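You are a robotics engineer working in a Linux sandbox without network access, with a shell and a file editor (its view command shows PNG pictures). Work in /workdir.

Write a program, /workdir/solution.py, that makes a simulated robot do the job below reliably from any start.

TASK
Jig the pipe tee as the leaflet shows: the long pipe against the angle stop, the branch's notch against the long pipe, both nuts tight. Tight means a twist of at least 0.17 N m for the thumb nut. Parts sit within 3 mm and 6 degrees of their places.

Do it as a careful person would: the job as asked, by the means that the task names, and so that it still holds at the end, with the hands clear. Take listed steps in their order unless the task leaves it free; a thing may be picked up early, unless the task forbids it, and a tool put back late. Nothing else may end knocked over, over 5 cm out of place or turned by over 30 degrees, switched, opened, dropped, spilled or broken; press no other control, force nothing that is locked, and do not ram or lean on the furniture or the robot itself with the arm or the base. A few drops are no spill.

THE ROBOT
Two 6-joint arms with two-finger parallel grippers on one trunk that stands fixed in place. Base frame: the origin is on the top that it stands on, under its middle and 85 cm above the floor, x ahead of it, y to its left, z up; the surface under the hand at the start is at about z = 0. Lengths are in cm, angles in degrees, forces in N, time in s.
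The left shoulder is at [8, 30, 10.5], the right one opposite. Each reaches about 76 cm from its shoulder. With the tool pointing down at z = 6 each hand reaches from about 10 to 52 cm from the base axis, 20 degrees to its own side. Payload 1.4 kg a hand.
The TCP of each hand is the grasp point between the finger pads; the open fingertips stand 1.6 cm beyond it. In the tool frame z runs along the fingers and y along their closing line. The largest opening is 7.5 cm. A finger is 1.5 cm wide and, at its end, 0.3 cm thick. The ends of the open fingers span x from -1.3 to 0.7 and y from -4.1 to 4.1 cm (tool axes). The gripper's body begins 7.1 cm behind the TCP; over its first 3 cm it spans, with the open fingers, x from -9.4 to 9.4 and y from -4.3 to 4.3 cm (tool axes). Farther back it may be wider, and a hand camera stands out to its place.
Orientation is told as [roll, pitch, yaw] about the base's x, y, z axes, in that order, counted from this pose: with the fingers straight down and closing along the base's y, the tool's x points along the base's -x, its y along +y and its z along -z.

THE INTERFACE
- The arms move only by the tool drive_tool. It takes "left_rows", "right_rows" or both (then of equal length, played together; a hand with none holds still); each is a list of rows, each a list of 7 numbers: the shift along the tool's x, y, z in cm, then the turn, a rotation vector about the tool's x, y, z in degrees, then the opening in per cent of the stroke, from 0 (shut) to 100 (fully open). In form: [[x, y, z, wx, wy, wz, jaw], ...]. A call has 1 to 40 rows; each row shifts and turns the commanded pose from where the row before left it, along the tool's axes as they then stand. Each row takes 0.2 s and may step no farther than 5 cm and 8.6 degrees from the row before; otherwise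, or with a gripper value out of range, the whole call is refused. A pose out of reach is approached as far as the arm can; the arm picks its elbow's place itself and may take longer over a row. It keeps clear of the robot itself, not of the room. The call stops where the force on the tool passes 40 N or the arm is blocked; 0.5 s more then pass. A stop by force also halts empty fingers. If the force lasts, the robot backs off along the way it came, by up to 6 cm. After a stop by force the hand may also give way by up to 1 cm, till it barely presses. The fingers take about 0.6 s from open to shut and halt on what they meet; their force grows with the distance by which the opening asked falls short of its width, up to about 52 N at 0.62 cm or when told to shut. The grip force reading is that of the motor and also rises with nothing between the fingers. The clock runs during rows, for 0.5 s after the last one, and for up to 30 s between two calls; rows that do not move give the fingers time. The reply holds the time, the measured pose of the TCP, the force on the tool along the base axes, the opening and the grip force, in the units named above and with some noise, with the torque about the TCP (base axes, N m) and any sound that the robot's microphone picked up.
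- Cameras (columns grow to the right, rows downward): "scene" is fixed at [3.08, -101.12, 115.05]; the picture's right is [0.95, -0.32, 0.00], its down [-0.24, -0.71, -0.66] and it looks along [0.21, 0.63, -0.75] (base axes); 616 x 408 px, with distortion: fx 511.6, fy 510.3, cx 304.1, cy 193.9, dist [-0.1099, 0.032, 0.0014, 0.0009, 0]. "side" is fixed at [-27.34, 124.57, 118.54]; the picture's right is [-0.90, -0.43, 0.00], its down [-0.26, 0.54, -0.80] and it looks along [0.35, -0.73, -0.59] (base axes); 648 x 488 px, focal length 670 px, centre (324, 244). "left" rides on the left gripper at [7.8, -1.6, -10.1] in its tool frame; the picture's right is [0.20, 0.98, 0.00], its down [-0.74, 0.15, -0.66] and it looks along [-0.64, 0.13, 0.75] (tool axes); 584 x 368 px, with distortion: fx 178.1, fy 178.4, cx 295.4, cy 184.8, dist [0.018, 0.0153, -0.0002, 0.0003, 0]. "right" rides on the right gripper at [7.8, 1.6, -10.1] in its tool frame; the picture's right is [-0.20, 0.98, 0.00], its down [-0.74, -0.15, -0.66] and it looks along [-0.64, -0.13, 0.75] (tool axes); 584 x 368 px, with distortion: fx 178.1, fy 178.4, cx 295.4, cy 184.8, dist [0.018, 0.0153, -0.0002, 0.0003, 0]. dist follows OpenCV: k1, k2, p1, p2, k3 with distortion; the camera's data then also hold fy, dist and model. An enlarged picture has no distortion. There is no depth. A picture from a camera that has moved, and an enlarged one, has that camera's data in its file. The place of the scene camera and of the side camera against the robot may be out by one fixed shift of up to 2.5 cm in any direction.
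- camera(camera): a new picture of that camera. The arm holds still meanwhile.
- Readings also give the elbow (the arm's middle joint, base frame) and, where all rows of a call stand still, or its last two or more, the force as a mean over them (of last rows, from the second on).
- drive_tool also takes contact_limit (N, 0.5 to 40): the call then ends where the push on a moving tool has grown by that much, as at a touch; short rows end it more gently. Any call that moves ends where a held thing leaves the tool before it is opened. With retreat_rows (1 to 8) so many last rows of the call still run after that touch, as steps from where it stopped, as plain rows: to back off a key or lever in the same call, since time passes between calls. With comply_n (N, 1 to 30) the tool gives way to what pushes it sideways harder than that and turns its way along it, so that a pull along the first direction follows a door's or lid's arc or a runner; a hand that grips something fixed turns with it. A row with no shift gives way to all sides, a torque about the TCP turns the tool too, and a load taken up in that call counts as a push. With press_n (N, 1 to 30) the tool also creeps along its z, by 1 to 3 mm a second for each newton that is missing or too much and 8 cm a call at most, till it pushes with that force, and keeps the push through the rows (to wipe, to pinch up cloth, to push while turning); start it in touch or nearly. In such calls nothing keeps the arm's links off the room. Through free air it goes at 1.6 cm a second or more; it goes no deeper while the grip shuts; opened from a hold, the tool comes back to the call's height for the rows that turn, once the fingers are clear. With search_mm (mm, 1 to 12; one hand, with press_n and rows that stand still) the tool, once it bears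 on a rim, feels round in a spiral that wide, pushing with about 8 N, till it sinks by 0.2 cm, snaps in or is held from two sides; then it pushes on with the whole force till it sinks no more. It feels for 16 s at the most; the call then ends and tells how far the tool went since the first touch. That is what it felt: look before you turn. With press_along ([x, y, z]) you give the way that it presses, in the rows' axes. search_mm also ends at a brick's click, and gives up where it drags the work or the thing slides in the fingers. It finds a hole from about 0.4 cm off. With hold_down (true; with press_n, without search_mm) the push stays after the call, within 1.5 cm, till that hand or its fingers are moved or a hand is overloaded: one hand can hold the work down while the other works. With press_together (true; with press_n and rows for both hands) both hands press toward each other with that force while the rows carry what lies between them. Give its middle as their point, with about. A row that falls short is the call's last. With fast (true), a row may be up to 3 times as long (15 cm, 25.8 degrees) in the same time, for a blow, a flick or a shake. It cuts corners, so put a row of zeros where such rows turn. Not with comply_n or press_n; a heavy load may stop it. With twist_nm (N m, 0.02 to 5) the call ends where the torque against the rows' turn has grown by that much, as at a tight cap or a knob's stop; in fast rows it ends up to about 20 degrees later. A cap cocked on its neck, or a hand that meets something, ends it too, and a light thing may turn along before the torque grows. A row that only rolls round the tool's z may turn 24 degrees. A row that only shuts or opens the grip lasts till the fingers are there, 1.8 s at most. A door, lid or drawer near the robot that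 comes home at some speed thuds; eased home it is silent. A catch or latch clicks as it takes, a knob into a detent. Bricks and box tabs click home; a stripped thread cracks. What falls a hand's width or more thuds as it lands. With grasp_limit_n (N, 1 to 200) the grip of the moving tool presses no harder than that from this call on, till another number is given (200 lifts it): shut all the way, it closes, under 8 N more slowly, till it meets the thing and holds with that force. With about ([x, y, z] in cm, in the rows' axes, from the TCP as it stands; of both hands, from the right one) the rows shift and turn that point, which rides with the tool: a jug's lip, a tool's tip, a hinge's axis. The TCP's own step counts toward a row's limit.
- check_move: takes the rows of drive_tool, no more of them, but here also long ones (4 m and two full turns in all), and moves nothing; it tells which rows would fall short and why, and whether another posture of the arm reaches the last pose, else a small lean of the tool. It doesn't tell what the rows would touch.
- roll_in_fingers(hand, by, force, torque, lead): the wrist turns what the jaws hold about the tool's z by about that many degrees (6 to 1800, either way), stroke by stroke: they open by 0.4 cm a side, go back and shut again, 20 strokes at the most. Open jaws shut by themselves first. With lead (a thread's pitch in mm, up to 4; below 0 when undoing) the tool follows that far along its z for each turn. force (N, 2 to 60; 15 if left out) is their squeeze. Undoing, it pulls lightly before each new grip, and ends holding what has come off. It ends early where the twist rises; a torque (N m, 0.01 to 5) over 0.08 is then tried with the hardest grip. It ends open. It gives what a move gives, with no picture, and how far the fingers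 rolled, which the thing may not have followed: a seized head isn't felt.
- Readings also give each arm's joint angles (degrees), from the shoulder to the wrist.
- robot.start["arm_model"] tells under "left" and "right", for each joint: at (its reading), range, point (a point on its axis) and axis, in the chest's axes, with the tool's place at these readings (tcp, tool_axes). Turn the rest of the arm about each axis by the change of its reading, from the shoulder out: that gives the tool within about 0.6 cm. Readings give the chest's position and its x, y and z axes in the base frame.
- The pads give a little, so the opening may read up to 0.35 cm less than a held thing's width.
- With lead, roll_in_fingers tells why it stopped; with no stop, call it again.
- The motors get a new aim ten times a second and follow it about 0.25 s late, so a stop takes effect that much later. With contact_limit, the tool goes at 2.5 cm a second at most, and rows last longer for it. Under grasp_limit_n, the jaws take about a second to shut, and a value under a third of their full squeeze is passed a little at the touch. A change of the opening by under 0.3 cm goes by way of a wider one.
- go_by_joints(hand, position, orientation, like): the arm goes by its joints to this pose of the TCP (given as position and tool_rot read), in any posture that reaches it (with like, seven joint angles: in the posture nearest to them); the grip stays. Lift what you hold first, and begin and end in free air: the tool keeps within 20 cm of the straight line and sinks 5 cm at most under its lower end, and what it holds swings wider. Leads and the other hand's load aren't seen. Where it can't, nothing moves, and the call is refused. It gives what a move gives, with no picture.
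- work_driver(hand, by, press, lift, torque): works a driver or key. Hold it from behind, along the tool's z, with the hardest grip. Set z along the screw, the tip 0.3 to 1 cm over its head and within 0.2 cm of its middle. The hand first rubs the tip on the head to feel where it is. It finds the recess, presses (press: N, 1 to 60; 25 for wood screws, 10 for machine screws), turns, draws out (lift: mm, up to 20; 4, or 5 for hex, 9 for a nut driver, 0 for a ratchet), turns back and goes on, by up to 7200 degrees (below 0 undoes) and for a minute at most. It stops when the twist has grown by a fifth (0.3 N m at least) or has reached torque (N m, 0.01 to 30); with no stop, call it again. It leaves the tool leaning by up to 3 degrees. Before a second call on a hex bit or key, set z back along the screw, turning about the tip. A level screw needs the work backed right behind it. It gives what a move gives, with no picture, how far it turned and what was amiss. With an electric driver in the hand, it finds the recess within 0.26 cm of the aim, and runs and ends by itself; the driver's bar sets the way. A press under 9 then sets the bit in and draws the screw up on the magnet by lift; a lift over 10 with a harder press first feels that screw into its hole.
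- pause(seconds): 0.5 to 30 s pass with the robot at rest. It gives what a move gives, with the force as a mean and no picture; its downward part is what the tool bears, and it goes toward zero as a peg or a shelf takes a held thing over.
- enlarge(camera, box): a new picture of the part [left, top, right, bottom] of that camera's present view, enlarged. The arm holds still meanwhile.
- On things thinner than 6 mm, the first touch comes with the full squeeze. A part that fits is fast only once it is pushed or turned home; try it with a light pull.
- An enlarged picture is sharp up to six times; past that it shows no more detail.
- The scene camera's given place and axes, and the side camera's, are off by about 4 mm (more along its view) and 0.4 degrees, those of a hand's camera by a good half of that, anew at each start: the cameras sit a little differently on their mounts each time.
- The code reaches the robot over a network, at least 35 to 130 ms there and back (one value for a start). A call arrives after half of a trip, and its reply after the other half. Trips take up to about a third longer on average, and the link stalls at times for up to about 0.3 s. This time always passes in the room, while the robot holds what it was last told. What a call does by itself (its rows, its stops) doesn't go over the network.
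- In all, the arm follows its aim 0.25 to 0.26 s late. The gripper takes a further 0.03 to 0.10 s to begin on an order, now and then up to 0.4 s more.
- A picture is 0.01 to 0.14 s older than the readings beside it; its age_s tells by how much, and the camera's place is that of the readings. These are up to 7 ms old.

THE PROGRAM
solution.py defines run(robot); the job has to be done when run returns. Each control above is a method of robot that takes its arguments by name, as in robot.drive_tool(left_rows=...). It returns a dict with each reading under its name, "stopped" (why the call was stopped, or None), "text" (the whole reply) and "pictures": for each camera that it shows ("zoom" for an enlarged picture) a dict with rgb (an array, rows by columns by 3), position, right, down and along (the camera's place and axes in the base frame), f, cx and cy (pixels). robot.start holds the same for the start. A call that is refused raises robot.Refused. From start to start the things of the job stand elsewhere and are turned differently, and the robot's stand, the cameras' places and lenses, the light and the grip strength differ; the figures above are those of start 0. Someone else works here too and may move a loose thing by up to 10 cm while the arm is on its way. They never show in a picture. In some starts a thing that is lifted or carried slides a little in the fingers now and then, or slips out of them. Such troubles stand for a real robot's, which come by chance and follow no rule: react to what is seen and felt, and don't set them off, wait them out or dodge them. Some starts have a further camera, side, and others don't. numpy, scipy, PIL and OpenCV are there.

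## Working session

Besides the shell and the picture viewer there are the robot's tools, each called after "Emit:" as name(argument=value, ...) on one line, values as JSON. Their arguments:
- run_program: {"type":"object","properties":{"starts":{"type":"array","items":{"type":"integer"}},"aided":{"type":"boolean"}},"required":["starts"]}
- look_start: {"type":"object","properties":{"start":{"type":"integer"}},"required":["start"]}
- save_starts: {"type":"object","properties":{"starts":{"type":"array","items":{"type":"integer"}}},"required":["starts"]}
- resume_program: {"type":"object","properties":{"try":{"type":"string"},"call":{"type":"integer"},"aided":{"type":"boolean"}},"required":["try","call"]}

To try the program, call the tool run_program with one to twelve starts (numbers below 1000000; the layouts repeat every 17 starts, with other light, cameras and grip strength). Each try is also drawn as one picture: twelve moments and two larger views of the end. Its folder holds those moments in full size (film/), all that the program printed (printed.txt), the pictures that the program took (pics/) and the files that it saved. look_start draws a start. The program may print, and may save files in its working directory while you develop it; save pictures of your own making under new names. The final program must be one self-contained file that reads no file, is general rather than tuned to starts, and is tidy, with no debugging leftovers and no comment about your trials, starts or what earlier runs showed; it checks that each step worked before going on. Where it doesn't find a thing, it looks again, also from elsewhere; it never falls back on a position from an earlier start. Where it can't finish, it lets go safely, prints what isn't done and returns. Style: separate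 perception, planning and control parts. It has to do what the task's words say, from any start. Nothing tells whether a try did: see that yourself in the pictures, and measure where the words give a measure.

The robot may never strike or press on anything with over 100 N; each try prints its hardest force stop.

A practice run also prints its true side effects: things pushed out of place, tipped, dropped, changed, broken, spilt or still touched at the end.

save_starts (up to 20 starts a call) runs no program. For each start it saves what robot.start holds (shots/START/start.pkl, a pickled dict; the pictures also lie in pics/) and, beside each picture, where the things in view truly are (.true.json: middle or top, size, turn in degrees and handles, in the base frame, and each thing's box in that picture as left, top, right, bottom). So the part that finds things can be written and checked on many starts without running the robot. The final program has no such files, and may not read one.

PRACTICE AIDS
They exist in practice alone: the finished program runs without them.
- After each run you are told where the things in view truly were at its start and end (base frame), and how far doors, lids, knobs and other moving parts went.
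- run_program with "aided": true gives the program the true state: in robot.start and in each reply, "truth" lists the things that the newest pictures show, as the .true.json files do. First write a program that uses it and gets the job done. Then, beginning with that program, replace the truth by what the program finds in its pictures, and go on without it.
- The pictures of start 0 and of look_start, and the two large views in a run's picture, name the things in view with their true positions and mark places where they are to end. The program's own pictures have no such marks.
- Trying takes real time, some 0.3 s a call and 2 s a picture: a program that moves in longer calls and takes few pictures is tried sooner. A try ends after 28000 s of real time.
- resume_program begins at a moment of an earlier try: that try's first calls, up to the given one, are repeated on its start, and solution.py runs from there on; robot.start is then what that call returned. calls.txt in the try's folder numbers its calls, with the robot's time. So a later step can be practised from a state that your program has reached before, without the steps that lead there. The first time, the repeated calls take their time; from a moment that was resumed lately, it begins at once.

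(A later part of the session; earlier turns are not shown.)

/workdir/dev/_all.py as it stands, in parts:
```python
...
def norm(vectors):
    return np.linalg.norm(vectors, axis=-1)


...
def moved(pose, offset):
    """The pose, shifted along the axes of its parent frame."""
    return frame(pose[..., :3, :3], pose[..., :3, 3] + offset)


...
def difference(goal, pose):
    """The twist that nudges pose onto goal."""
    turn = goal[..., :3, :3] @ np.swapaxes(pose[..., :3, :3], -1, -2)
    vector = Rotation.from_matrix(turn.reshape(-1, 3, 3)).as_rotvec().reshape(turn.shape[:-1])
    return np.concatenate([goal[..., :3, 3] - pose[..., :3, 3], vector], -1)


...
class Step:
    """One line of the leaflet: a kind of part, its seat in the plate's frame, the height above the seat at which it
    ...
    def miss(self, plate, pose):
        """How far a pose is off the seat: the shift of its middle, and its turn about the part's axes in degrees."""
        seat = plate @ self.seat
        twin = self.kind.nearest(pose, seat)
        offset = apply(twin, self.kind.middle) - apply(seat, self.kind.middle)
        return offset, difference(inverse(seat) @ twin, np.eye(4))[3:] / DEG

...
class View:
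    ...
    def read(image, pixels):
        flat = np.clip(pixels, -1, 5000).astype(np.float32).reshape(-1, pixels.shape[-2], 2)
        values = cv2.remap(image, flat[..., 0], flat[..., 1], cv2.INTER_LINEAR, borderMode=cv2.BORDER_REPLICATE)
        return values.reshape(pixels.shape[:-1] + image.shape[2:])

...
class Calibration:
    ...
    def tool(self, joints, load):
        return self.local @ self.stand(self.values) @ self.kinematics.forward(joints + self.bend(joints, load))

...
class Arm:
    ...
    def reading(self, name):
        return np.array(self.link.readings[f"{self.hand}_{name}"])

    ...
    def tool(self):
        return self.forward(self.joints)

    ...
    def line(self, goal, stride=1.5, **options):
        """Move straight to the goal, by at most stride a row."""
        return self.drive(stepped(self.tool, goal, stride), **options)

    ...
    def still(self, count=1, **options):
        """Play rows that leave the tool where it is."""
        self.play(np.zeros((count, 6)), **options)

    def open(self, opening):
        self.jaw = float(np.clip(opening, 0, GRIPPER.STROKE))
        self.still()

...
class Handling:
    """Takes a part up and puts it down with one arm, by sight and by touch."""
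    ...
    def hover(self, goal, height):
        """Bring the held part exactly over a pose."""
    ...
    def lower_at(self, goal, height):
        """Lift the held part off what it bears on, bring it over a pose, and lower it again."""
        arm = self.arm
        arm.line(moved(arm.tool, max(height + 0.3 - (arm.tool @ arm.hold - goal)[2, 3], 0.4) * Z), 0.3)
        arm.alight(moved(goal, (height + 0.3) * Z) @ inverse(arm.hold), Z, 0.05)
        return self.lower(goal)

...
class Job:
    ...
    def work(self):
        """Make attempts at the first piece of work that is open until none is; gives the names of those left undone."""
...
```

View /workdir/dev/a.png

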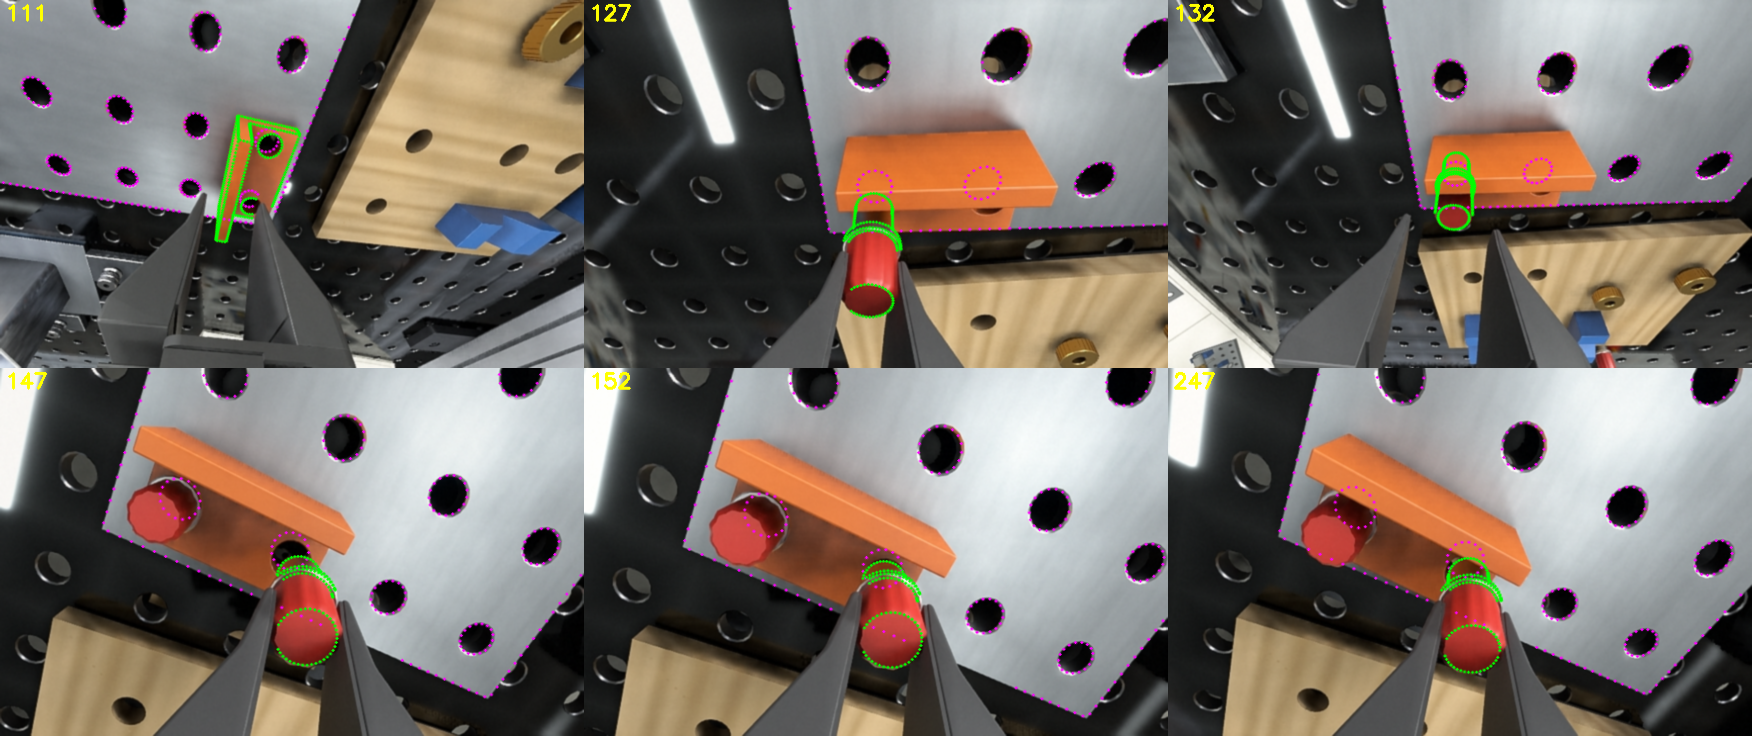

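```bash
cd /workdir; cat > dev/ins.py <<'E'
import glob,re,sys
for d in sorted(sum([glob.glob('/workdir/runs/'+p) for p in sys.argv[1:]],[])):
    try: L=open(d+'/log.txt').read().split('\n')
    except OSError: continue
    step='';seq=[];out=[];n=0
    def flush():
        global seq,n
        if seq:
            n+=1
            if len([s for s in seq if s[0]!='g'])>1 or seq[0][0]=='g' and len(seq)>2: out.append(step+': '+' '.join(seq))
        seq=[]
    for l in L:
        m=re.match(r'\[(\d+) (\d+)s \d+r\] (\w+) (.*)',l)
        if not m: continue
        if m[3]=='step': flush();step=m[4].replace('setting the ','')+'@'+m[2]
        elif m[3]=='lowered': seq.append('%.2f'%float(m[4]))
        elif m[3]=='gauge': seq.append('g'+m[4].replace(' ','').replace('0.','.'))
        elif m[3]=='trouble': seq.append('T') if seq else None
    flush()
    print(d.split('/')[-1],n,*['\n    '+o for o in out])
E
python dev/ins.py '026*' '027*' '028*' '029*' '030*' | cut -c1-200
```

```text
026_start65 11 
    first thumb nut@574: g[.07-.06-.08] 0.52 0.04 
    second thumb nut@775: g[.05-.04-.04] 0.56 0.04 T
026_start67 11 
    first thumb nut@486: g[.04-.02-.04] 0.56 0.05 
    second thumb nut@674: g[.01.-.02] 0.58 -0.00
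026_start68 2
026_start69 11 
    second locking pin@252: g[-.02.09-.16] 2.44 0.02 
    first thumb nut@601: g[.04-.09-.08] 0.52 -0.01 
    second thumb nut@816: 1.18 1.17 1.23 1.16 1.20 1.19 1.27 1.25 1.20 1.19 1.22 T
026_start73 11 
    first thumb nut@577: g[-.06.09.09] 0.69 0.04 
    second thumb nut@774: g[.16-.13-.16] 0.44 0.05
026_start74 11 
    first thumb nut@731: g[.16-.25-.13] 0.47 0.62 0.61 0.08 
    second thumb nut@962: 1.02 0.42 0.42 1.01 0.97 0.44 0.42 0.44 0.44 0.45 0.48 T
026_start76 10 
    bridge clamp@630: g[.36-.06-.33] 3.07 0.07 
    first thumb nut@670: 1.14 1.21 1.17 1.16 0.59 1.18 1.19 1.15 1.16 1.16 1.16 T
026_start80 8 
    vee block behind the studs@404: g[.06-.01-.11] 1.09 1.22 1.24 1.26 1.21 1.20 1.21 1.23 1.28 1.24 1.23 T 
    vee block behind the studs@575: g[.01-.-.02] 1.18 1.19 1.21 1.19 0.06 
    long pipe@1383: 0.96 0.96 0.98 -0.30 T
027_start70 11
027_start72 11 
    first thumb nut@622: g[.17-.22-.07] 0.60 0.58 0.64 0.59 0.57 0.58 -0.04 
    second thumb nut@988: g[.28-.23-.29] 0.60 0.61 0.04
027_start75 11 
    second thumb nut@796: g[.24-.22-.26] 0.54 0.56 -0.09
027_start77 11 
    bridge clamp@571: 2.97 g[.37-.05-.44] 0.07 
    second thumb nut@863: g[.3-.25-.24] 0.60 0.63 -0.12
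027_start79 11 
    second locking pin@244: 2.26 g[-.01.13-.34] 0.07
027_start81 5
027_start82 12 
    bridge clamp@480: 0.38 T 
    second thumb nut@773: g[.24-.2-.18] 0.64 0.57 0.60 0.62 0.65 0.62 -0.01
027_start83 11 
    branch@602: -0.18 T 
    bridge clamp@675: 3.10 g[.33-.05-.31] 0.02
027_start85 11 
    second locking pin@246: 2.49 g[-..04-.11] 0.14 
    second thumb nut@800: g[.23-.32-.25] 0.56 0.59 0.05
028_start84 7
028_start86 8 
    second locking pin@366: 1.24 T
028_start87 8 
    first locking pin@170: 2.55 g[..03-.05] -0.02
028_start88 5 
    vee block behind the studs@1082: 1.31 g[-.27.03.11] -0.01
028_start89 3 
    branch@201: 0.01 T 
    branch@266: -0.05 T
028_start90 13 
    first locking pin@841: 2.37 g[.03.21-.23] 0.01 
    second locking pin@973: 1.43 T 
    second locking pin@1032: 0.99 T 
    first thumb nut@1837: g[.09.01-.07] 0.60 0.57 0.07
028_start91 11 
    first thumb nut@1389: g[.17-.26-.12] 0.64 0.60 0.59 0.59 0.58 0.61 0.07
028_start93 11 
    first locking pin@365: 2.49 g[-..04-.11] -0.06 
    second locking pin@560: 1.25 T
028_start95 10 
    second locking pin@251: 2.55 g[.01-.02-.05] 1.40 1.37 0.04
028_start97 9 
    second locking pin@412: 1.40 T 
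    second locking pin@467: 2.56 g[-..01-.04] 2.62 2.62 2.60 2.60 2.60 2.62 1.44 2.60 2.61 2.62 1.54 T 
    second locking pin@617: 1.28 T
028_start98 11 
    first thumb nut@1552: g[.15-.-.2] 0.50 0.46 0.44 0.44 0.43 0.45 0.09
029_start72 8 
    vee block behind the studs@312: 1.19 g[.01-.-.01] 0.00
029_start75 8
030_start102 11
030_start103 11 
    first thumb nut@614: g[.02-.06-.06] 0.59 0.62 0.05 
    second thumb nut@861: g[.11-.09-.11] 0.57 0.66 -0.10
030_start104 13 
    second locking pin@209: 1.32 T
030_start105 12 
    vee block behind the studs@301: 0.79 g[.45-.04-.41] 1.31 1.51 1.42 1.45 1.32 1.50 1.41 1.49 1.44 1.50 1.38 T
030_start107 5 
    second locking pin@253: 2.34 g[-.05.08-.26] 2.66 2.68 2.62 1.75 2.68 2.69 2.29 2.12 2.62 2.76 2.31 T 
    second locking pin@402: 2.44 g[-.04.08-.16] 1.32 2.56 1.32 2.55 2.42 2.51 1.62 2.54 2.26 2.42 1.71 T 
    second locking pin@547: 3.33 g[.08-.13.73] 2.59 1.79 2.61 2.58 1.81 1.81 2.60 2.59 2.61 1.81 2.60 T
030_start108 11 
    bridge clamp@803: 3.09 g[.42-.06-.32] 0.05 
    first thumb nut@853: g[.12-.2-.09] 0.68 0.63 0.07
030_start110 11 
    second thumb nut@908: g[.03-.15.44] 0.57 0.52 0.04
030_start112 11 
    first locking pin@184: 2.31 g[.04.34-.29] -0.01 
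    branch@436: -0.17 T
030_start114 11 
    second locking pin@220: 2.47 g[-..05-.13] 0.13
030_start115 11 
    first thumb nut@570: g[.14-.12-.1] 0.56 0.53 0.02
030_start118 11
```

```bash
cd /workdir; grep -n 'trouble' runs/030_start10[458]/log.txt runs/030_start11[28]/log.txt; grep -B22 -A14 'trouble' runs/030_start104/log.txt | grep -v -E 'alight' | cut -c1-220
```

```text
runs/030_start104/log.txt:128:[134 245s 450r] trouble the locking pin met something on its way down
runs/030_start105/log.txt:259:[251 446s 752r] trouble the vee block does not go home
runs/030_start108/log.txt:304:[288 482s 810r] trouble the long pipe seems to be out of reach
runs/030_start112/log.txt:314:[300 504s 864r] trouble the branch does not sit right
runs/030_start118/log.txt:303:[284 474s 841r] trouble the bridge clamp seems to be out of reach
runs/030_start118/log.txt:314:[302 537s 925r] trouble the bridge clamp had to be pushed to a better place
[119 221s 412r] 0.80 locking pin sup 0.80 n 196 [23.94 40.92  0.15] d [ 0.06 -0.07 -0.02] [ 0.03  0.44 -0.  ]
[119 221s 412r] joint locking pin sup 0.73 n 325 [23.89 40.97  0.51] d [-0.07  0.06  0.36] [0.11 0.2  0.  ]
[121 225s 416r] feel -0.13 [-0.4 -0.2  0.8] False
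[122 225s 417r] joint locking pin sup 0.74 n 518 [23.91 40.95  0.37] d [ 0.01 -0.02 -0.14] [-0.1   0.39  0.  ]
[122 225s 417r] at grasp [-0.11  0.04 -0.01 -0.08  0.37 -0.17]
[123 227s 419r] width 1.78 1.92
[125 228s 423r] 0.83 locking pin sup 0.83 n 116 [24.09 40.85  3.13] d [-0.04 -0.09 -0.01] [-0.09 -0.18 -0.  ]
[125 228s 424r] path -0.06379007045856477 [24.31 40.62  8.04] [34.82 11.87 11.42]
[127 236s 435r] plate left sup 0.85 n 137 [0.04 0.11 0.04] [-0.82  0.26  0.07]
[127 236s 435r] 0.75 locking pin sup 0.75 n 117 [34.72 11.73  6.71] d [ 0.    0.01 -0.01] [0.02 0.11 0.  ]
[127 236s 435r] hover [ 0.2  -0.18 -1.81 -0.52 -0.07  0.05]
[130 240s 440r] plate left sup 0.87 n 128 [ 0.04  0.07 -0.  ] [-0.61  0.19 -0.  ]
[130 240s 441r] 0.77 locking pin sup 0.77 n 116 [34.87 11.53  4.87] d [-0.01  0.02 -0.  ] [0.03 0.14 0.  ]
[130 240s 441r] hover [ 0.04  0.02  0.03 -0.11 -0.26  0.07]
[131 241s 443r] feel 3.15 [-1.2  1.5  0.2] True
[132 242s 446r] feel 3.01 [-1.3  0.7 -1.3] True
[133 244s 448r] feel 1.88 [-0.4  0.8 -1.2] True
[134 245s 450r] feel 1.67 [ 0.2  0.7 -1.5] True
[134 245s 450r] lowered 1.3163976511466993
[134 245s 450r] trouble the locking pin met something on its way down
[136 248s 454r] step setting the second locking pin
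[136 248s 458r] route locking pin 3.6 [('l', 0.0, 0), ('l', 0.2, 0), ('l', 0.0, 0), ('l', 0.3, 0)]
[138 254s 466r] plate left sup 0.90 n 114 [0.   0.05 0.02] [ 0.15 -0.37 -0.07]
[138 254s 466r] 0.79 locking pin sup 0.80 n 113 [23.62 -1.17  5.92] d [ 0.02  0.02 -0.01] [ 0.07 -0.12  0.  ]
[138 254s 466r] hover [-0.11  0.22 -2.12  0.36  0.53  0.11]
[141 258s 472r] plate left sup 0.88 n 93 [-0.07  0.02 -0.  ] [-0.16 -0.31 -0.1 ]
[141 258s 472r] 0.78 locking pin sup 0.79 n 114 [23.43 -0.97  3.82] d [ 0.  0. -0.] [ 0.02 -0.06  0.  ]
[141 258s 472r] hover [ 0.08  0.02 -0.02 -0.01  0.1  -0.01]
[142 260s 473r] feel 0.76 [-0.9  1.2 -1. ] True
[143 261s 475r] feel 0.71 [-0.3  0.6  0.1] True
[147 264s 480r] plate left sup 0.93 n 204 [ 0.07 -0.05 -0.02] [ 0.3  -0.23  0.12]
[147 264s 480r] 0.73 locking pin sup 0.75 n 190 [23.25 -1.01  3.39] d [ 0.02 -0.04  0.03] [-0.3   0.04 -0.  ]
```

```bash
cd /workdir; grep -rn "search_mm\|press_n" src_old dev/*.py | head; grep -l "search_mm" runs/*/calls.txt | head -20; grep -h "search_mm" runs/*/calls.txt | cut -c1-260 | head -10
```

```text
(no output)
```

```bash
cd /workdir; W=170 dev/lt 030_start105 301 500 'alight\|STATE\|step \|done ' | head -120
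```

```text
[159 301s] plate left sup 0.89 n 191 [-0.07 -0.1 -0.04] [-0.02 0.08 -0.05]
[159 301s] 0.72 vee block sup 0.72 n 165 [37.04 -1.09 3.01] d [0.02 -0.05 0.01] [0.21 0.15 -0.09]
[159 301s] put [-0.02 0.05 -0.01 -0.21 -0.15 0.09]
[159 301s] route vee block 5.9 [('r', 3.5, 0), ('r', 2.1, 0)]
[165 320s] 0.62 vee block sup 0.63 n 225 [32.07 24.93 2.32] d [0.12 -0.24 0.13] [0.23 -0.3 0.39]
[167 322s] 0.66 vee block sup 0.68 n 223 [32.02 24.89 2.34] d [-0.04 -0.04 0.02] [0.31 -0.46 -0.13]
[167 322s] joint vee block sup 0.63 n 448 [32.05 24.93 2.32] d [0.04 0.05 -0.02] [0.34 -0.33 0.11]
[169 326s] feel 0.28 [-0.2 -0.3 1.3] False
[170 327s] feel -0.29 [0.6 0.3 0.1] False
[171 327s] joint vee block sup 0.59 n 657 [32.1 25.07 2.24] d [0.06 0.15 -0.09] [0.48 -0.22 0.1 ]
[171 327s] at grasp [0.1 0.17 0.2 -0.02 -0.16 -0.08]
[172 329s] width 2.76 2.8
[174 331s] 0.68 vee block sup 0.76 n 109 [31.86 24.72 4.73] d [-0.03 -0.03 -0.06] [-0.28 0.12 0.12]
[176 336s] plate right sup 0.91 n 151 [0.06 -0.09 -0.01] [0.04 0.13 -0.12]
[176 336s] 0.68 free vee block sup 0.74 n 116 [36.65 -20.9 5.23] d [-0.22 -0.06 -0.82] [-0.1 12.45 -0.35]
[176 336s] hover [0.43 -0.15 -0.33 -0.67 -13.62 -0.15]
[179 340s] plate right sup 0.85 n 128 [-0.01 0.02 -0.05] [0.04 0.17 0. ]
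[179 340s] 0.68 vee block sup 0.68 n 118 [37.04 -21.04 4.86] d [0.01 0.03 0.01] [0.08 -0.06 -0.03]
[179 340s] hover [0.04 -0.01 0.04 -0.01 0.06 0.09]
[180 342s] feel 1.12 [0.1 0. -1.4] True
[181 343s] feel 1.10 [-1.2 -0.8 0.3] True
[181 343s] lowered 0.7867171911286017
[181 343s] gauge [0.45 -0.04 -0.41]
[187 353s] feel 1.67 [0.5 0.3 -0.9] True
[188 354s] feel 1.64 [-1. 0.6 -0.6] True
[188 354s] lowered 1.308548118840033
[194 363s] feel 1.75 [0.5 0.7 -1.2] True
[195 364s] feel 1.74 [1.1 0.5 -0.5] True
[195 364s] lowered 1.5108828237570915
[200 372s] feel 1.68 [-0.7 0.6 -1.2] True
[201 373s] feel 1.68 [0.5 -0.1 0. ] True
[201 373s] lowered 1.4182966460508766
[205 379s] feel 1.71 [0.2 0.2 -1.9] True
[206 380s] feel 1.70 [-1.8 -0.3 1.5] True
[206 380s] lowered 1.4499568147017268
[212 389s] feel 1.68 [1.4 -0.2 -0.2] True
[213 390s] feel 1.63 [-1.7 -0.6 0.9] True
[213 390s] lowered 1.3230303489415736
[218 398s] feel 1.75 [0.9 0.4 -0.6] True
[219 399s] feel 1.73 [-0.3 1.5 -1.3] True
[219 399s] lowered 1.5018489185349164
[224 407s] feel 1.66 [-0.6 -1.8 -1.7] True
[225 408s] feel 1.66 [-2. 1. 0.2] True
[225 408s] lowered 1.408591309673116
[231 417s] feel 1.75 [0.5 -0.2 -1. ] True
[232 418s] feel 1.74 [-0.5 -0.3 -1.2] True
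[232 418s] lowered 1.491472342668172
[238 428s] feel 1.69 [-0.5 0.9 -0.5] True
[239 429s] feel 1.69 [-1.6 0.8 1. ] True
[239 429s] lowered 1.4357325572872552
[244 436s] feel 1.74 [-0.8 0. 3.3] True
[245 438s] feel 1.72 [-0.3 0.1 0.2] True
[245 438s] lowered 1.495060783395811
[250 445s] feel 1.68 [0.6 0.6 -0.9] True
[251 446s] feel 1.65 [-1.2 -0.4 -0.4] True
[251 446s] lowered 1.3831460472150816
[251 446s] trouble the vee block does not go home
[253 450s] route vee block 7.1 [('r', 0.0, 0), ('r', 0.6, 0), ('r', 0.8, 0), ('r', 2.3, 0)]
[255 460s] plate right sup 0.85 n 116 [0.15 0.03 0.18] [-0.09 0.34 0.21]
[255 460s] 0.66 free vee block sup 0.77 n 92 [36.8 -10.8 9.64] d [1.03 -0.35 0.09] [-4.12 -11.83 0.14]
[255 460s] hover [-1.19 0.07 -2.2 3.5 11.65 -0.17]
[258 464s] plate right sup 0.81 n 111 [0.03 -0.01 0.04] [-0.51 -0.19 -0.22]
[258 464s] 0.70 vee block sup 0.75 n 92 [35.72 -10.82 7.46] d [-0.01 0. -0.01] [0.04 -0. 0.01]
[258 464s] hover [-0.11 0.09 -0.02 0.49 0.58 0.11]
[261 468s] plate right sup 0.82 n 112 [-0.06 0.16 0. ] [-0.41 -0.02 0.08]
[261 468s] 0.70 vee block sup 0.74 n 92 [35.5 -10.61 7.36] d [-0.01 0. -0.01] [-0.02 0.04 0. ]
[261 468s] hover [0.11 -0.12 0.08 -0.26 -0.13 -0.5 ]
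[266 475s] plate right sup 0.82 n 107 [0.03 -0.05 0.01] [-0.22 -0.16 -0.07]
[266 475s] 0.72 vee block sup 0.76 n 92 [35.59 -10.73 7.38] d [-0. 0. -0.01] [0.01 -0.02 0.03]
[266 475s] hover [0.02 -0. 0.06 0.44 -0.13 -0.03]
[267 476s] feel 0.17 [-0.9 1.4 2.9] False
[271 481s] plate right sup 0.89 n 266 [-0.08 -0.02 -0.11] [0.18 -0.25 -0.05]
[271 481s] 0.59 vee block sup 0.63 n 108 [35.69 -10.78 6.41] d [0.01 0.02 -0.06] [-0.17 0.02 0.22]
[271 481s] put [-0.08 0.04 0.23 0.17 -0.02 -0.16]
[271 481s] route vee block 3.5 [('r', 0.8, 0), ('r', 2.3, 0)]
[274 484s] 0.50 free vee block sup 0.50 n 158 [35.52 -10.71 6.59] d [-0.17 0.07 0.18] [0.28 0.06 1.17]
[279 492s] 0.46 vee block sup 0.46 n 189 [35.4 -10.6 6.8] d [-0.13 0.11 0.21] [0.73 0.3 0.81]
[279 492s] joint vee block sup 0.47 n 378 [35.35 -10.63 7.02] d [-0.05 -0.03 0.22] [0.74 0.81 -0.31]
[281 496s] feel 0.01 [-0.3 -0.2 0.1] False
[282 496s] joint vee block sup 0.42 n 575 [35.34 -10.62 7.16] d [-0.01 0. 0.12] [0.77 0.47 0.18]
[282 496s] at grasp [-0.03 -0.05 0.11 -0.16 -0.41 0.15]
[283 497s] width 2.77 2.8
[285 499s] 0.67 free vee block sup 0.82 n 87 [34.18 -10.21 8.98] d [-1.02 0.29 -0.66] [6.42 20.8 0.19]
```

```bash
cd /workdir; cat > dev/x.py <<'E'
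import random as _r
rng=_r.Random(start)
insert0=Handling.insert
def insert(self,goal,entry):
    arm=self.arm
    if self.kind in (PIN,VEE,CLAMP,NUT):
        for size in (0.15,0.25,0.35):
            a=rng.uniform(0,6.28);off=size*np.array([np.cos(a),np.sin(a),0])
            hold=arm.hold
            h=self.lower_at(moved(goal,off),entry+0.3)
            t0=job.link.readings['time_s'];p0=arm.tool
            arm.still(3,press_n=10,search_mm=5,press_along=(-arm.tool[2,:3]).tolist())
            r=job.link.readings
            log('SEARCH',self.kind,off,'h %.2f -> %.2f'%(h,(arm.tool@arm.hold-goal)[2,3]),'t %.1f'%(r['time_s']-t0),'at',(arm.tool@arm.hold-goal)[:2,3],'F',arm.reading('contact_force'),'|',r['stopped'],'|',[l for l in r['text'].split('\n') if ':' not in l[:24]])
            arm.line(moved(arm.tool,(entry+0.9-(arm.tool@arm.hold-goal)[2,3])*Z),0.3)
            self.hover(goal,entry+0.7)
            log('SLID',difference(arm.hold,hold)/[1,1,1,DEG,DEG,DEG],[(t['name'],t['centre'],t['yaw']) for t in L['truth'] if t['name'] in('angle stop','fixture plate')])
    insert0(self,goal,entry)
Handling.insert=insert
Job.fit_nut=Job.advance
job.done|={"tightening the second nut","tightening the first nut","checking the branch","straightening the branch","checking the branch once more"}
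if start==72: L['until']='setting the vee block behind the studs'
else:
    job.done|={f"setting {s.name}" for s in STEPS[:3]+STEPS[5:6]+STEPS[7:8]};L['until']='setting the first thumb nut'
    Handling.slide=lambda self,goal,way:(self.arm.line(moved(self.arm.tool,1.3*way),0.3))
    Step.fits0=Step.fits
    Step.fits=lambda s,plate,pose:s.fits0(plate,pose) or s.kind is LONG_PIPE and norm(s.miss(plate,pose)[0])<1
log('UNDONE',job.work())
E
echo '{"script":"/workdir/dev/x.py","troubles":3}' > dev/cfg.json
```

```text
(no output)
```

Emit:
run_program(starts=[72,75], aided=true)

```text
start 72: the program ran to its end; ended at 1246 s after 699 calls; force stops 0; side effects: tee pin1 is still touched; picture: runs/031_start72/film.png
truly, at the start (base frame, cm): vee block middle [38.3, 27.8, 3.0], turned -99.0 degrees; vee block middle [30.9, 9.6, 2.1], turned 8.0 degrees; vee block middle [26.5, 29.7, 3.0], turned -99.0 degrees; angle stop middle [20.2, 30.7, 4.4], turned -99.0 degrees; locking pin middle [39.2, 10.3, 2.8], turned -164.0 degrees; locking pin middle [19.3, 0.6, 2.8], turned -29.0 degrees; long pipe middle [31.7, -38.3, 3.3], turned -93.0 degrees; notched branch pipe middle [37.1, -48.1, 3.3], turned -93.0 degrees; bridge clamp middle [18.0, -46.8, 1.8], turned -32.0 degrees; thumb nut middle [32.1, 22.0, 2.9], turned 156.0 degrees; thumb nut middle [18.2, 22.4, 2.9], turned 135.0 degrees; tooling board middle [29.2, 24.7, 1.1], turned -99.0 degrees; pipe board middle [31.4, -43.4, 1.2], turned -93.0 degrees; hollow metal block middle [59.2, -20.9, 5.6], turned -90.0 degrees; fixture plate middle [32.5, -9.0, 5.3], turned -90.0 degrees; steel base plate middle [59.4, -20.8, 0.4], turned -90.0 degrees
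truly, at the end (base frame, cm): vee block middle [38.3, 27.8, 3.0], turned -99.0 degrees; vee block middle [30.9, 9.6, 2.1], turned 8.0 degrees; vee block middle [26.5, 29.7, 3.0], turned -99.0 degrees; angle stop middle [38.4, 2.6, 5.3], turned 2.0 degrees; locking pin middle [39.2, 10.3, 2.8], turned -164.0 degrees; locking pin middle [40.0, 3.2, 7.0], turned -24.0 degrees; long pipe middle [31.7, -38.3, 3.3], turned -93.0 degrees; notched branch pipe middle [37.1, -48.1, 3.3], turned -93.0 degrees; bridge clamp middle [18.0, -46.8, 1.8], turned -32.0 degrees; thumb nut middle [32.1, 22.0, 2.9], turned 156.0 degrees; thumb nut middle [18.2, 22.4, 2.9], turned 135.0 degrees; fixture plate middle [32.5, -9.0, 5.3], turned -90.0 degrees; knurled fixture pin middle [55.0, -5.0, 0.9], turned -90.0 degrees; flat fixture stop middle [55.0, -7.2, 0.6], turned -90.0 degrees; tooling board middle [29.2, 24.7, 1.1], turned -99.0 degrees; knurled fixture pin middle [65.0, -5.0, 0.9], turned -53.0 degrees
truly, parts that move: axis carriage slides from 0 (shut) to 1300 (open) mm: 0 at the start, 0 to 0 on the way, 0 at the end; emergency stop knob slides from 0 (shut) to 7 (open) mm: 0 at the start, 0 to 0 on the way, 0 at the end; axis far button slides from 0 (shut) to 4 (open) mm: -0 at the start, -0 to -0 on the way, -0 at the end; axis home button slides from 0 (shut) to 4 (open) mm: -0 at the start, -0 to -0 on the way, -0 at the end
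While setting the first locking pin: the locking pin does not go home.
While setting the first locking pin: the locking pin does not go home.
While setting the first locking pin: the locking pin does not go home.
While setting the first locking pin: the locking pin does not go home.
                                                                              ^^^^^^^^^^^^^^^^^^^^^^^^^^^^^^^^^^^^^^^
RuntimeError: too many troubles

real 1700 cpu 91 MB 384

start 75: the program ran to its end; ended at 925 s after 465 calls; force stops 0; side effects: none; picture: runs/031_start75/film.png
truly, at the start (base frame, cm): vee block middle [35.6, 49.3, 3.0], turned -89.0 degrees; vee block middle [29.6, 49.1, 3.0], turned -89.0 degrees; vee block middle [23.6, 49.0, 3.0], turned -89.0 degrees; angle stop middle [17.2, 48.9, 4.4], turned -89.0 degrees; locking pin middle [39.7, 29.4, 2.8], turned 61.0 degrees; locking pin middle [18.0, 18.4, 2.8], turned -57.0 degrees; long pipe middle [32.8, -15.0, 3.3], turned -89.0 degrees; notched branch pipe middle [39.0, -24.3, 3.3], turned -89.0 degrees; bridge clamp middle [26.3, -32.5, 1.3], turned 75.0 degrees; thumb nut middle [23.8, 38.5, 2.9], turned -89.0 degrees; thumb nut middle [19.3, 39.0, 2.9], turned -172.0 degrees; pipe board middle [33.0, -20.1, 1.2], turned -89.0 degrees; tooling board middle [27.2, 44.6, 1.1], turned -89.0 degrees; gas nozzle middle [51.3, -42.8, 2.7], turned -30.0 degrees; emergency stop knob middle [9.0, 73.4, 8.2], slid to 0.0 (shut 0.0, open 0.7); steel test strip middle [28.0, -44.0, 0.3], turned -87.0 degrees
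truly, at the end (base frame, cm): vee block middle [37.5, -1.5, 3.9], turned 180.0 degrees; vee block middle [37.5, 18.5, 3.9], turned 180.0 degrees; vee block middle [23.6, 49.0, 3.0], turned -89.0 degrees; angle stop middle [17.2, 48.9, 4.4], turned -89.0 degrees; locking pin middle [39.7, 29.4, 2.8], turned 61.0 degrees; locking pin middle [18.0, 18.4, 2.8], turned -57.0 degrees; long pipe middle [37.5, 7.9, 6.6], turned 0.0 degrees; notched branch pipe middle [39.0, -24.3, 3.3], turned -89.0 degrees; bridge clamp middle [37.5, 3.5, 8.2], turned 179.0 degrees; thumb nut middle [35.0, 3.5, 10.8], turned 151.0 degrees; thumb nut middle [19.3, 39.0, 2.9], turned -172.0 degrees; fixture plate middle [32.5, 11.0, 5.3], turned -90.0 degrees; knurled fixture pin middle [55.0, 10.0, 0.9], turned -19.0 degrees; flat fixture stop middle [55.0, 12.8, 0.6], turned -90.0 degrees; hollow metal block middle [59.2, -0.9, 5.6], turned -90.0 degrees; knurled fixture pin middle [55.0, 15.0, 0.9], turned -90.0 degrees
truly, parts that move: emergency stop knob slides from 0 (shut) to 7 (open) mm: 0 at the start, 0 to 0 on the way, 0 at the end; axis far button slides from 0 (shut) to 4 (open) mm: -0 at the start, -0 to -0 on the way, -0 at the end
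While setting the long pipe: the long pipe does not sit right.
While setting the long pipe: the long pipe does not sit right.
real 1330 cpu 86 MB 347
```

```bash
cd /workdir; for s in 72 75; do grep -E 'SEARCH|SLID|lowered|trouble|gauge' runs/031_start$s/log.txt | sed 's/  */ /g; s/\[ /[/g' | cut -c1-420 | head -${N:-45}; echo; done
```

```text
[88 192s 225r] lowered -0.0008834353254925098
[120 252s 312r] SEARCH locking pin [0.13 0.07 0. ] h 0.03 -> -0.15 t 17.2 at [0.11 0.21] F [-3.2 0. 8.5] | None | ["left joints allow a turn about the tool's z of: [230.0, -10.0]", 'the left tool went since the first touch: [0.1, 0.17, 0.0]']
[133 271s 339r] SLID [-0.1 -0. -0.03 0.12 -0.6 0.03] [('angle stop', [38.0, 3.7, 5.3], 6.0), ('fixture plate', [32.5, -9.0, 5.3], -90.0)]
[138 293s 369r] SEARCH locking pin [-0.21 -0.14 0. ] h 3.39 -> 3.20 t 17.2 at [-0.77 -0.29] F [0.7 -0.2 5.2] | None | ["left joints allow a turn about the tool's z of: [230.0, -10.0]", 'the left tool went since the first touch: [-0.55, -0.12, -0.05]']
[144 300s 378r] SLID [-0.05 0.01 -0.01 -0.1 -0.33 -0.03] [('angle stop', [38.0, 3.4, 5.3], 5.0), ('fixture plate', [32.5, -9.0, 5.3], -90.0)]
[152 323s 406r] SEARCH locking pin [0.35 -0.02 0. ] h 3.33 -> 2.50 t 13.1 at [0.12 0.37] F [0.6 0.4 -0.3] | stopped in row 3 (left hand): it sank and bears again, or is held from two sides; the commanded pose is now the measured one | ["left joints allow a turn about the tool's z of: [230.0, -10.0]", 'the left tool went since the first touch: [-0.21, 0.95, -0.78]', 'stopped in row 3 (left hand): it sank and bears aga
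[159 331s 416r] SLID [-0.03 0.01 -0.02 -0.05 -0.22 -0.01] [('angle stop', [38.0, 3.2, 5.3], 3.0), ('fixture plate', [32.5, -9.0, 5.3], -90.0)]
[161 334s 419r] lowered 2.5201969824307735
[161 334s 419r] gauge [-0. 0.03 -0.08]
[168 344s 428r] lowered 2.582061387939997
[175 354s 439r] lowered 2.577694641484329
[182 365s 452r] lowered 2.5672149656946015
[189 375s 462r] lowered 2.66027042671055
[195 383s 470r] lowered 2.593322757392497
[202 393s 480r] lowered 2.590995096430553
[209 403s 490r] lowered 2.574560893633299
[215 412s 499r] lowered 2.579047021407603
[221 420s 507r] lowered 2.67521531657248
[228 430s 516r] lowered 2.594821406517065
[235 440s 526r] lowered 2.619045634446037
[235 440s 526r] trouble the locking pin does not go home
[271 513s 633r] SEARCH locking pin [-0.08 0.12 0. ] h 2.52 -> 1.26 t 13.3 at [0.38 -0.13] F [-0.1 -0.7 -1.1] | stopped in row 3 (left hand): it sank and bears again, or is held from two sides; the commanded pose is now the measured one | ["left joints allow a turn about the tool's z of: [230.0, -10.0]", 'the left tool went since the first touch: [0.56, 0.09, -1.22]', 'stopped in row 3 (left hand): it sank and bears a
[280 523s 652r] SLID [-0.5 0.04 -0.16 -0.51 -6.15 -0.16] [('angle stop', [38.1, 3.3, 5.3], 4.0), ('fixture plate', [32.5, -9.0, 5.3], -90.0)]
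[288 549s 695r] SEARCH locking pin [-0.24 -0.07 0. ] h 2.55 -> 2.35 t 14.8 at [-1.63 -0.16] F [1.6 -0.1 8.3] | None | ["left joints allow a turn about the tool's z of: [230.0, -10.0]", 'the left tool went since the first touch: [-1.49, 0.24, 0.0]']
[299 562s 716r] SLID [-0.17 0.01 -0.05 -0.16 -2.17 -0.05] [('angle stop', [37.9, 3.0, 5.3], 3.0), ('fixture plate', [32.5, -9.0, 5.3], -90.0)]
[307 586s 757r] SEARCH locking pin [-0.25 0.25 0. ] h 2.52 -> 1.29 t 13.0 at [0.34 0.07] F [0.6 0.4 0.4] | stopped in row 3 (left hand): it sank and bears again, or is held from two sides; the commanded pose is now the measured one | ["left joints allow a turn about the tool's z of: [220.0, -10.0]", 'the left tool went since the first touch: [0.78, 0.33, -1.22]', 'stopped in row 3 (left hand): it sank and bears again
[313 593s 770r] SLID [-0.16 0.01 -0.11 -0.13 -2.26 -0.04] [('angle stop', [38.2, 3.2, 5.3], 5.0), ('fixture plate', [32.5, -9.0, 5.3], -90.0)]
[315 596s 775r] lowered 2.5413635690542593
[315 596s 775r] gauge [-0. 0.01 -0.06]
[321 605s 787r] lowered 2.5866510514713497
[326 612s 797r] lowered 2.6029941923816002
[333 622s 811r] lowered 2.5962779868575865
[338 629s 820r] lowered 2.601319110918637
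[345 639s 834r] lowered 2.5973620142144664
[349 644s 842r] lowered 2.5982443775547654
[355 653s 854r] lowered 2.587254727805207
[359 659s 862r] lowered 2.574255661218995
[366 669s 876r] lowered 2.6078945265771996
[372 678s 888r] lowered 2.601640488789487
[379 688s 903r] lowered 2.5853194177514442
[379 688s 903r] trouble the locking pin does not go home
[418 770s 1028r] SEARCH locking pin [-0.01 -0.15 0. ] h 2.47 -> 2.31 t 17.2 at [-0.09 0.22] F [-3.6 0.2 7.6] | None | ["left joints allow a turn about the tool's z of: [230.0, -10.0]", 'the left tool went since the first touch: [-0.13, 0.44, 0.0]']
[433 789s 1055r] SLID [-0.1 -0.02 -0.1 0.06 -1.79 0.03] [('angle stop', [38.2, 3.0, 5.3], 3.0), ('fixture plate', [32.5, -9.0, 5.3], -90.0)]
[441 812s 1094r] SEARCH locking pin [-0.1 -0.23 0. ] h 2.56 -> 1.40 t 12.9 at [0.65 -0.3 ] F [1.1 -0.9 2. ] | stopped in row 3 (left hand): it sank and bears again, or is held from two sides; the commanded pose is now the measured one | ["left joints allow a turn about the tool's z of: [230.0, -10.0]", 'the left tool went since the first touch: [0.91, 0.16, -1.19]', 'stopped in row 3 (left hand): it sank and bears ag
[451 825s 1115r] SLID [-0.57 0.08 -0.19 -0.79 -7.27 -0.24] [('angle stop', [38.4, 3.1, 5.3], 5.0), ('fixture plate', [32.5, -9.0, 5.3], -90.0)]

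[86 201s 245r] SEARCH vee block [-0.14 0.05 0. ] h 0.15 -> 0.04 t 17.1 at [-0.09 0.25] F [-2.4 -4.9 5.1] | None | ["left joints allow a turn about the tool's z of: [140.0, -100.0]", 'the left tool went since the first touch: [0.01, 0.15, 0.0]']
[91 206s 255r] SLID [-0.03 0.01 -0.09 0. 0.37 0.03] [('angle stop', [17.2, 48.9, 4.4], -89.0), ('fixture plate', [32.5, 11.0, 5.3], -90.0)]
[97 230s 288r] SEARCH vee block [-0.23 0.1 0. ] h 1.27 -> 0.72 t 16.9 at [0.31 0.17] F [-1.1 -1.7 -0.3] | None | ["left joints allow a turn about the tool's z of: [140.0, -100.0]", 'the left tool went since the first touch: [0.48, 0.01, -0.58]']
[104 238s 302r] SLID [0.01 0.01 -0.02 0.05 1.02 -0.05] [('angle stop', [17.2, 48.9, 4.4], -89.0), ('fixture plate', [32.5, 11.0, 5.3], -90.0)]
[110 262s 333r] SEARCH vee block [0.34 0.09 0. ] h 1.24 -> 0.06 t 18.1 at [0.04 0.1 ] F [0.5 0.1 2.7] | stopped in row 3 (left hand): it sank and bears again, or is held from two sides; the commanded pose is now the measured one | ["left joints allow a turn about the tool's z of: [140.0, -100.0]", 'the left tool went since the first touch: [-0.28, -0.02, -1.15]', 'stopped in row 3 (left hand): it sank and bears again
[115 268s 341r] SLID [0.03 -0.01 -0.03 0.06 0.2 -0.03] [('angle stop', [17.2, 48.9, 4.4], -89.0), ('fixture plate', [32.5, 11.0, 5.3], -90.0)]
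[117 271s 345r] lowered 0.07698047987232304
[152 338s 419r] SEARCH vee block [0.02 -0.15 0. ] h -0.03 -> -0.21 t 17.2 at [-0.17 -0.16] F [-3. 6. 7.7] | None | ["left joints allow a turn about the tool's z of: [170.0, -70.0]", 'the left tool went since the first touch: [0.08, -0.1, 0.03]']
[163 351s 435r] SLID [-0.14 -0.01 -0.15 0.02 -3.03 -0.13] [('angle stop', [17.2, 48.9, 4.4], -89.0), ('fixture plate', [32.5, 11.0, 5.3], -90.0)]
[169 375s 466r] SEARCH vee block [-0.12 -0.22 0. ] h 0.06 -> -0.13 t 16.9 at [-0.2 -0.2] F [-3. 5.5 5.9] | None | ["left joints allow a turn about the tool's z of: [170.0, -70.0]", 'the left tool went since the first touch: [0.11, -0.1, 0.02]']
[180 389s 483r] SLID [-0.1 -0. -0.1 0.01 -2.08 -0.04] [('angle stop', [17.2, 48.9, 4.4], -89.0), ('fixture plate', [32.5, 11.0, 5.3], -90.0)]
[188 416s 512r] SEARCH vee block [-0.17 -0.31 0. ] h 1.27 -> 1.03 t 16.9 at [-0.14 -0.34] F [-3.8 3.5 6.8] | None | ["left joints allow a turn about the tool's z of: [170.0, -70.0]", 'the left tool went since the first touch: [0.23, -0.01, 0.01]']
[195 424s 521r] SLID [-0.03 -0.01 -0.07 0.02 -0.96 0.07] [('angle stop', [17.2, 48.9, 4.4], -89.0), ('fixture plate', [32.5, 11.0, 5.3], -90.0)]
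[197 427s 525r] lowered 0.062014402639115396
[231 484s 600r] lowered -0.14675355015350533
[241 502s 624r] trouble the long pipe does not sit right
[271 556s 697r] lowered -0.09297830226211534
[281 574s 719r] trouble the long pipe does not sit right
[311 626s 789r] lowered -0.21482272699509064
[350 709s 933r] SEARCH bridge clamp [-0.15 0.03 0. ] h -0.19 -> -0.34 t 17.0 at [-0.14 0.35] F [-2.1 -5.5 9.7] | None | ["right joints allow a turn about the tool's z of: [70.0, -170.0]", 'the right tool went since the first touch: [-0.03, 0.01, 0.07]']
[357 719s 955r] SLID [-0.07 -0.01 -0.03 -0.26 2.04 -0.23] [('angle stop', [17.2, 48.9, 4.4], -89.0), ('fixture plate', [32.5, 11.0, 5.3], -90.0)]
[364 732s 980r] SEARCH bridge clamp [-0.12 -0.22 0. ] h 3.00 -> 1.34 t 4.0 at [0.26 -0.16] F [-0.9 -0.1 1.3] | stopped in row 3 (right hand): it sank and bears again, or is held from two sides; the commanded pose is now the measured one | ["right joints allow a turn about the tool's z of: [70.0, -170.0]", 'the right tool went since the first touch: [0.3, 0.28, -1.43]', 'stopped in row 3 (right hand): it sank and bear
[369 737s 992r] SLID [-0.34 0.01 -0.26 0.14 11.92 -0.3 ] [('angle stop', [17.2, 48.9, 4.4], -89.0), ('fixture plate', [32.5, 11.0, 5.3], -90.0)]
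[376 753s 1026r] SEARCH bridge clamp [0.26 -0.24 0. ] h 2.13 -> -0.22 t 7.1 at [0.3 0.05] F [0. 1.2 1.5] | stopped in row 3 (right hand): it sank and bears again, or is held from two sides; the commanded pose is now the measured one | ["right joints allow a turn about the tool's z of: [70.0, -170.0]", 'the right tool went since the first touch: [-0.09, 0.26, -2.33]', 'stopped in row 3 (right hand): it sank and bears 
[383 764s 1044r] SLID [-0.06 0.01 -0.07 0.01 1.96 -0.41] [('angle stop', [17.2, 48.9, 4.4], -89.0), ('fixture plate', [32.5, 11.0, 5.3], -90.0)]
[384 767s 1050r] lowered -0.13244729353723628
[417 833s 1158r] SEARCH thumb nut [-0.05 -0.14 0. ] h 0.48 -> 0.34 t 17.2 at [-0.08 -0.33] F [-2.4 3.3 6.7] | None | ["left joints allow a turn about the tool's z of: [80.0, -160.0]", 'the left tool went since the first touch: [0.08, -0.07, 0.0]']
[424 841s 1172r] SLID [0. 0. 0.01 -0.04 0.01 0.01] [('angle stop', [17.2, 48.9, 4.4], -89.0), ('fixture plate', [32.5, 11.0, 5.3], -90.0)]
[432 869s 1230r] SEARCH thumb nut [-0.14 0.21 0. ] h 0.43 -> 0.34 t 17.1 at [-0.1 0.07] F [-0.8 1.2 11.9] | None | ["left joints allow a turn about the tool's z of: [80.0, -160.0]", 'the left tool went since the first touch: [0.1, -0.08, 0.01]']
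[437 873s 1240r] SLID [-0.01 0. 0. -0.05 -0.04 0.01] [('angle stop', [17.2, 48.9, 4.4], -89.0), ('fixture plate', [32.5, 11.0, 5.3], -90.0)]
[443 897s 1283r] SEARCH thumb nut [0.28 -0.21 0. ] h 0.39 -> 0.27 t 17.2 at [0.26 -0.38] F [-1.4 1.6 10.6] | None | ["left joints allow a turn about the tool's z of: [80.0, -160.0]", 'the left tool went since the first touch: [0.08, -0.09, -0.01]']
[448 902s 1293r] SLID [-0.01 0.01 0.01 -0.02 -0.03 0. ] [('angle stop', [17.2, 48.9, 4.4], -89.0), ('fixture plate', [32.5, 11.0, 5.3], -90.0)]
[454 911s 1307r] gauge [0.08 -0.25 -0.21]
[461 921s 1324r] lowered 0.05320422006677816
```

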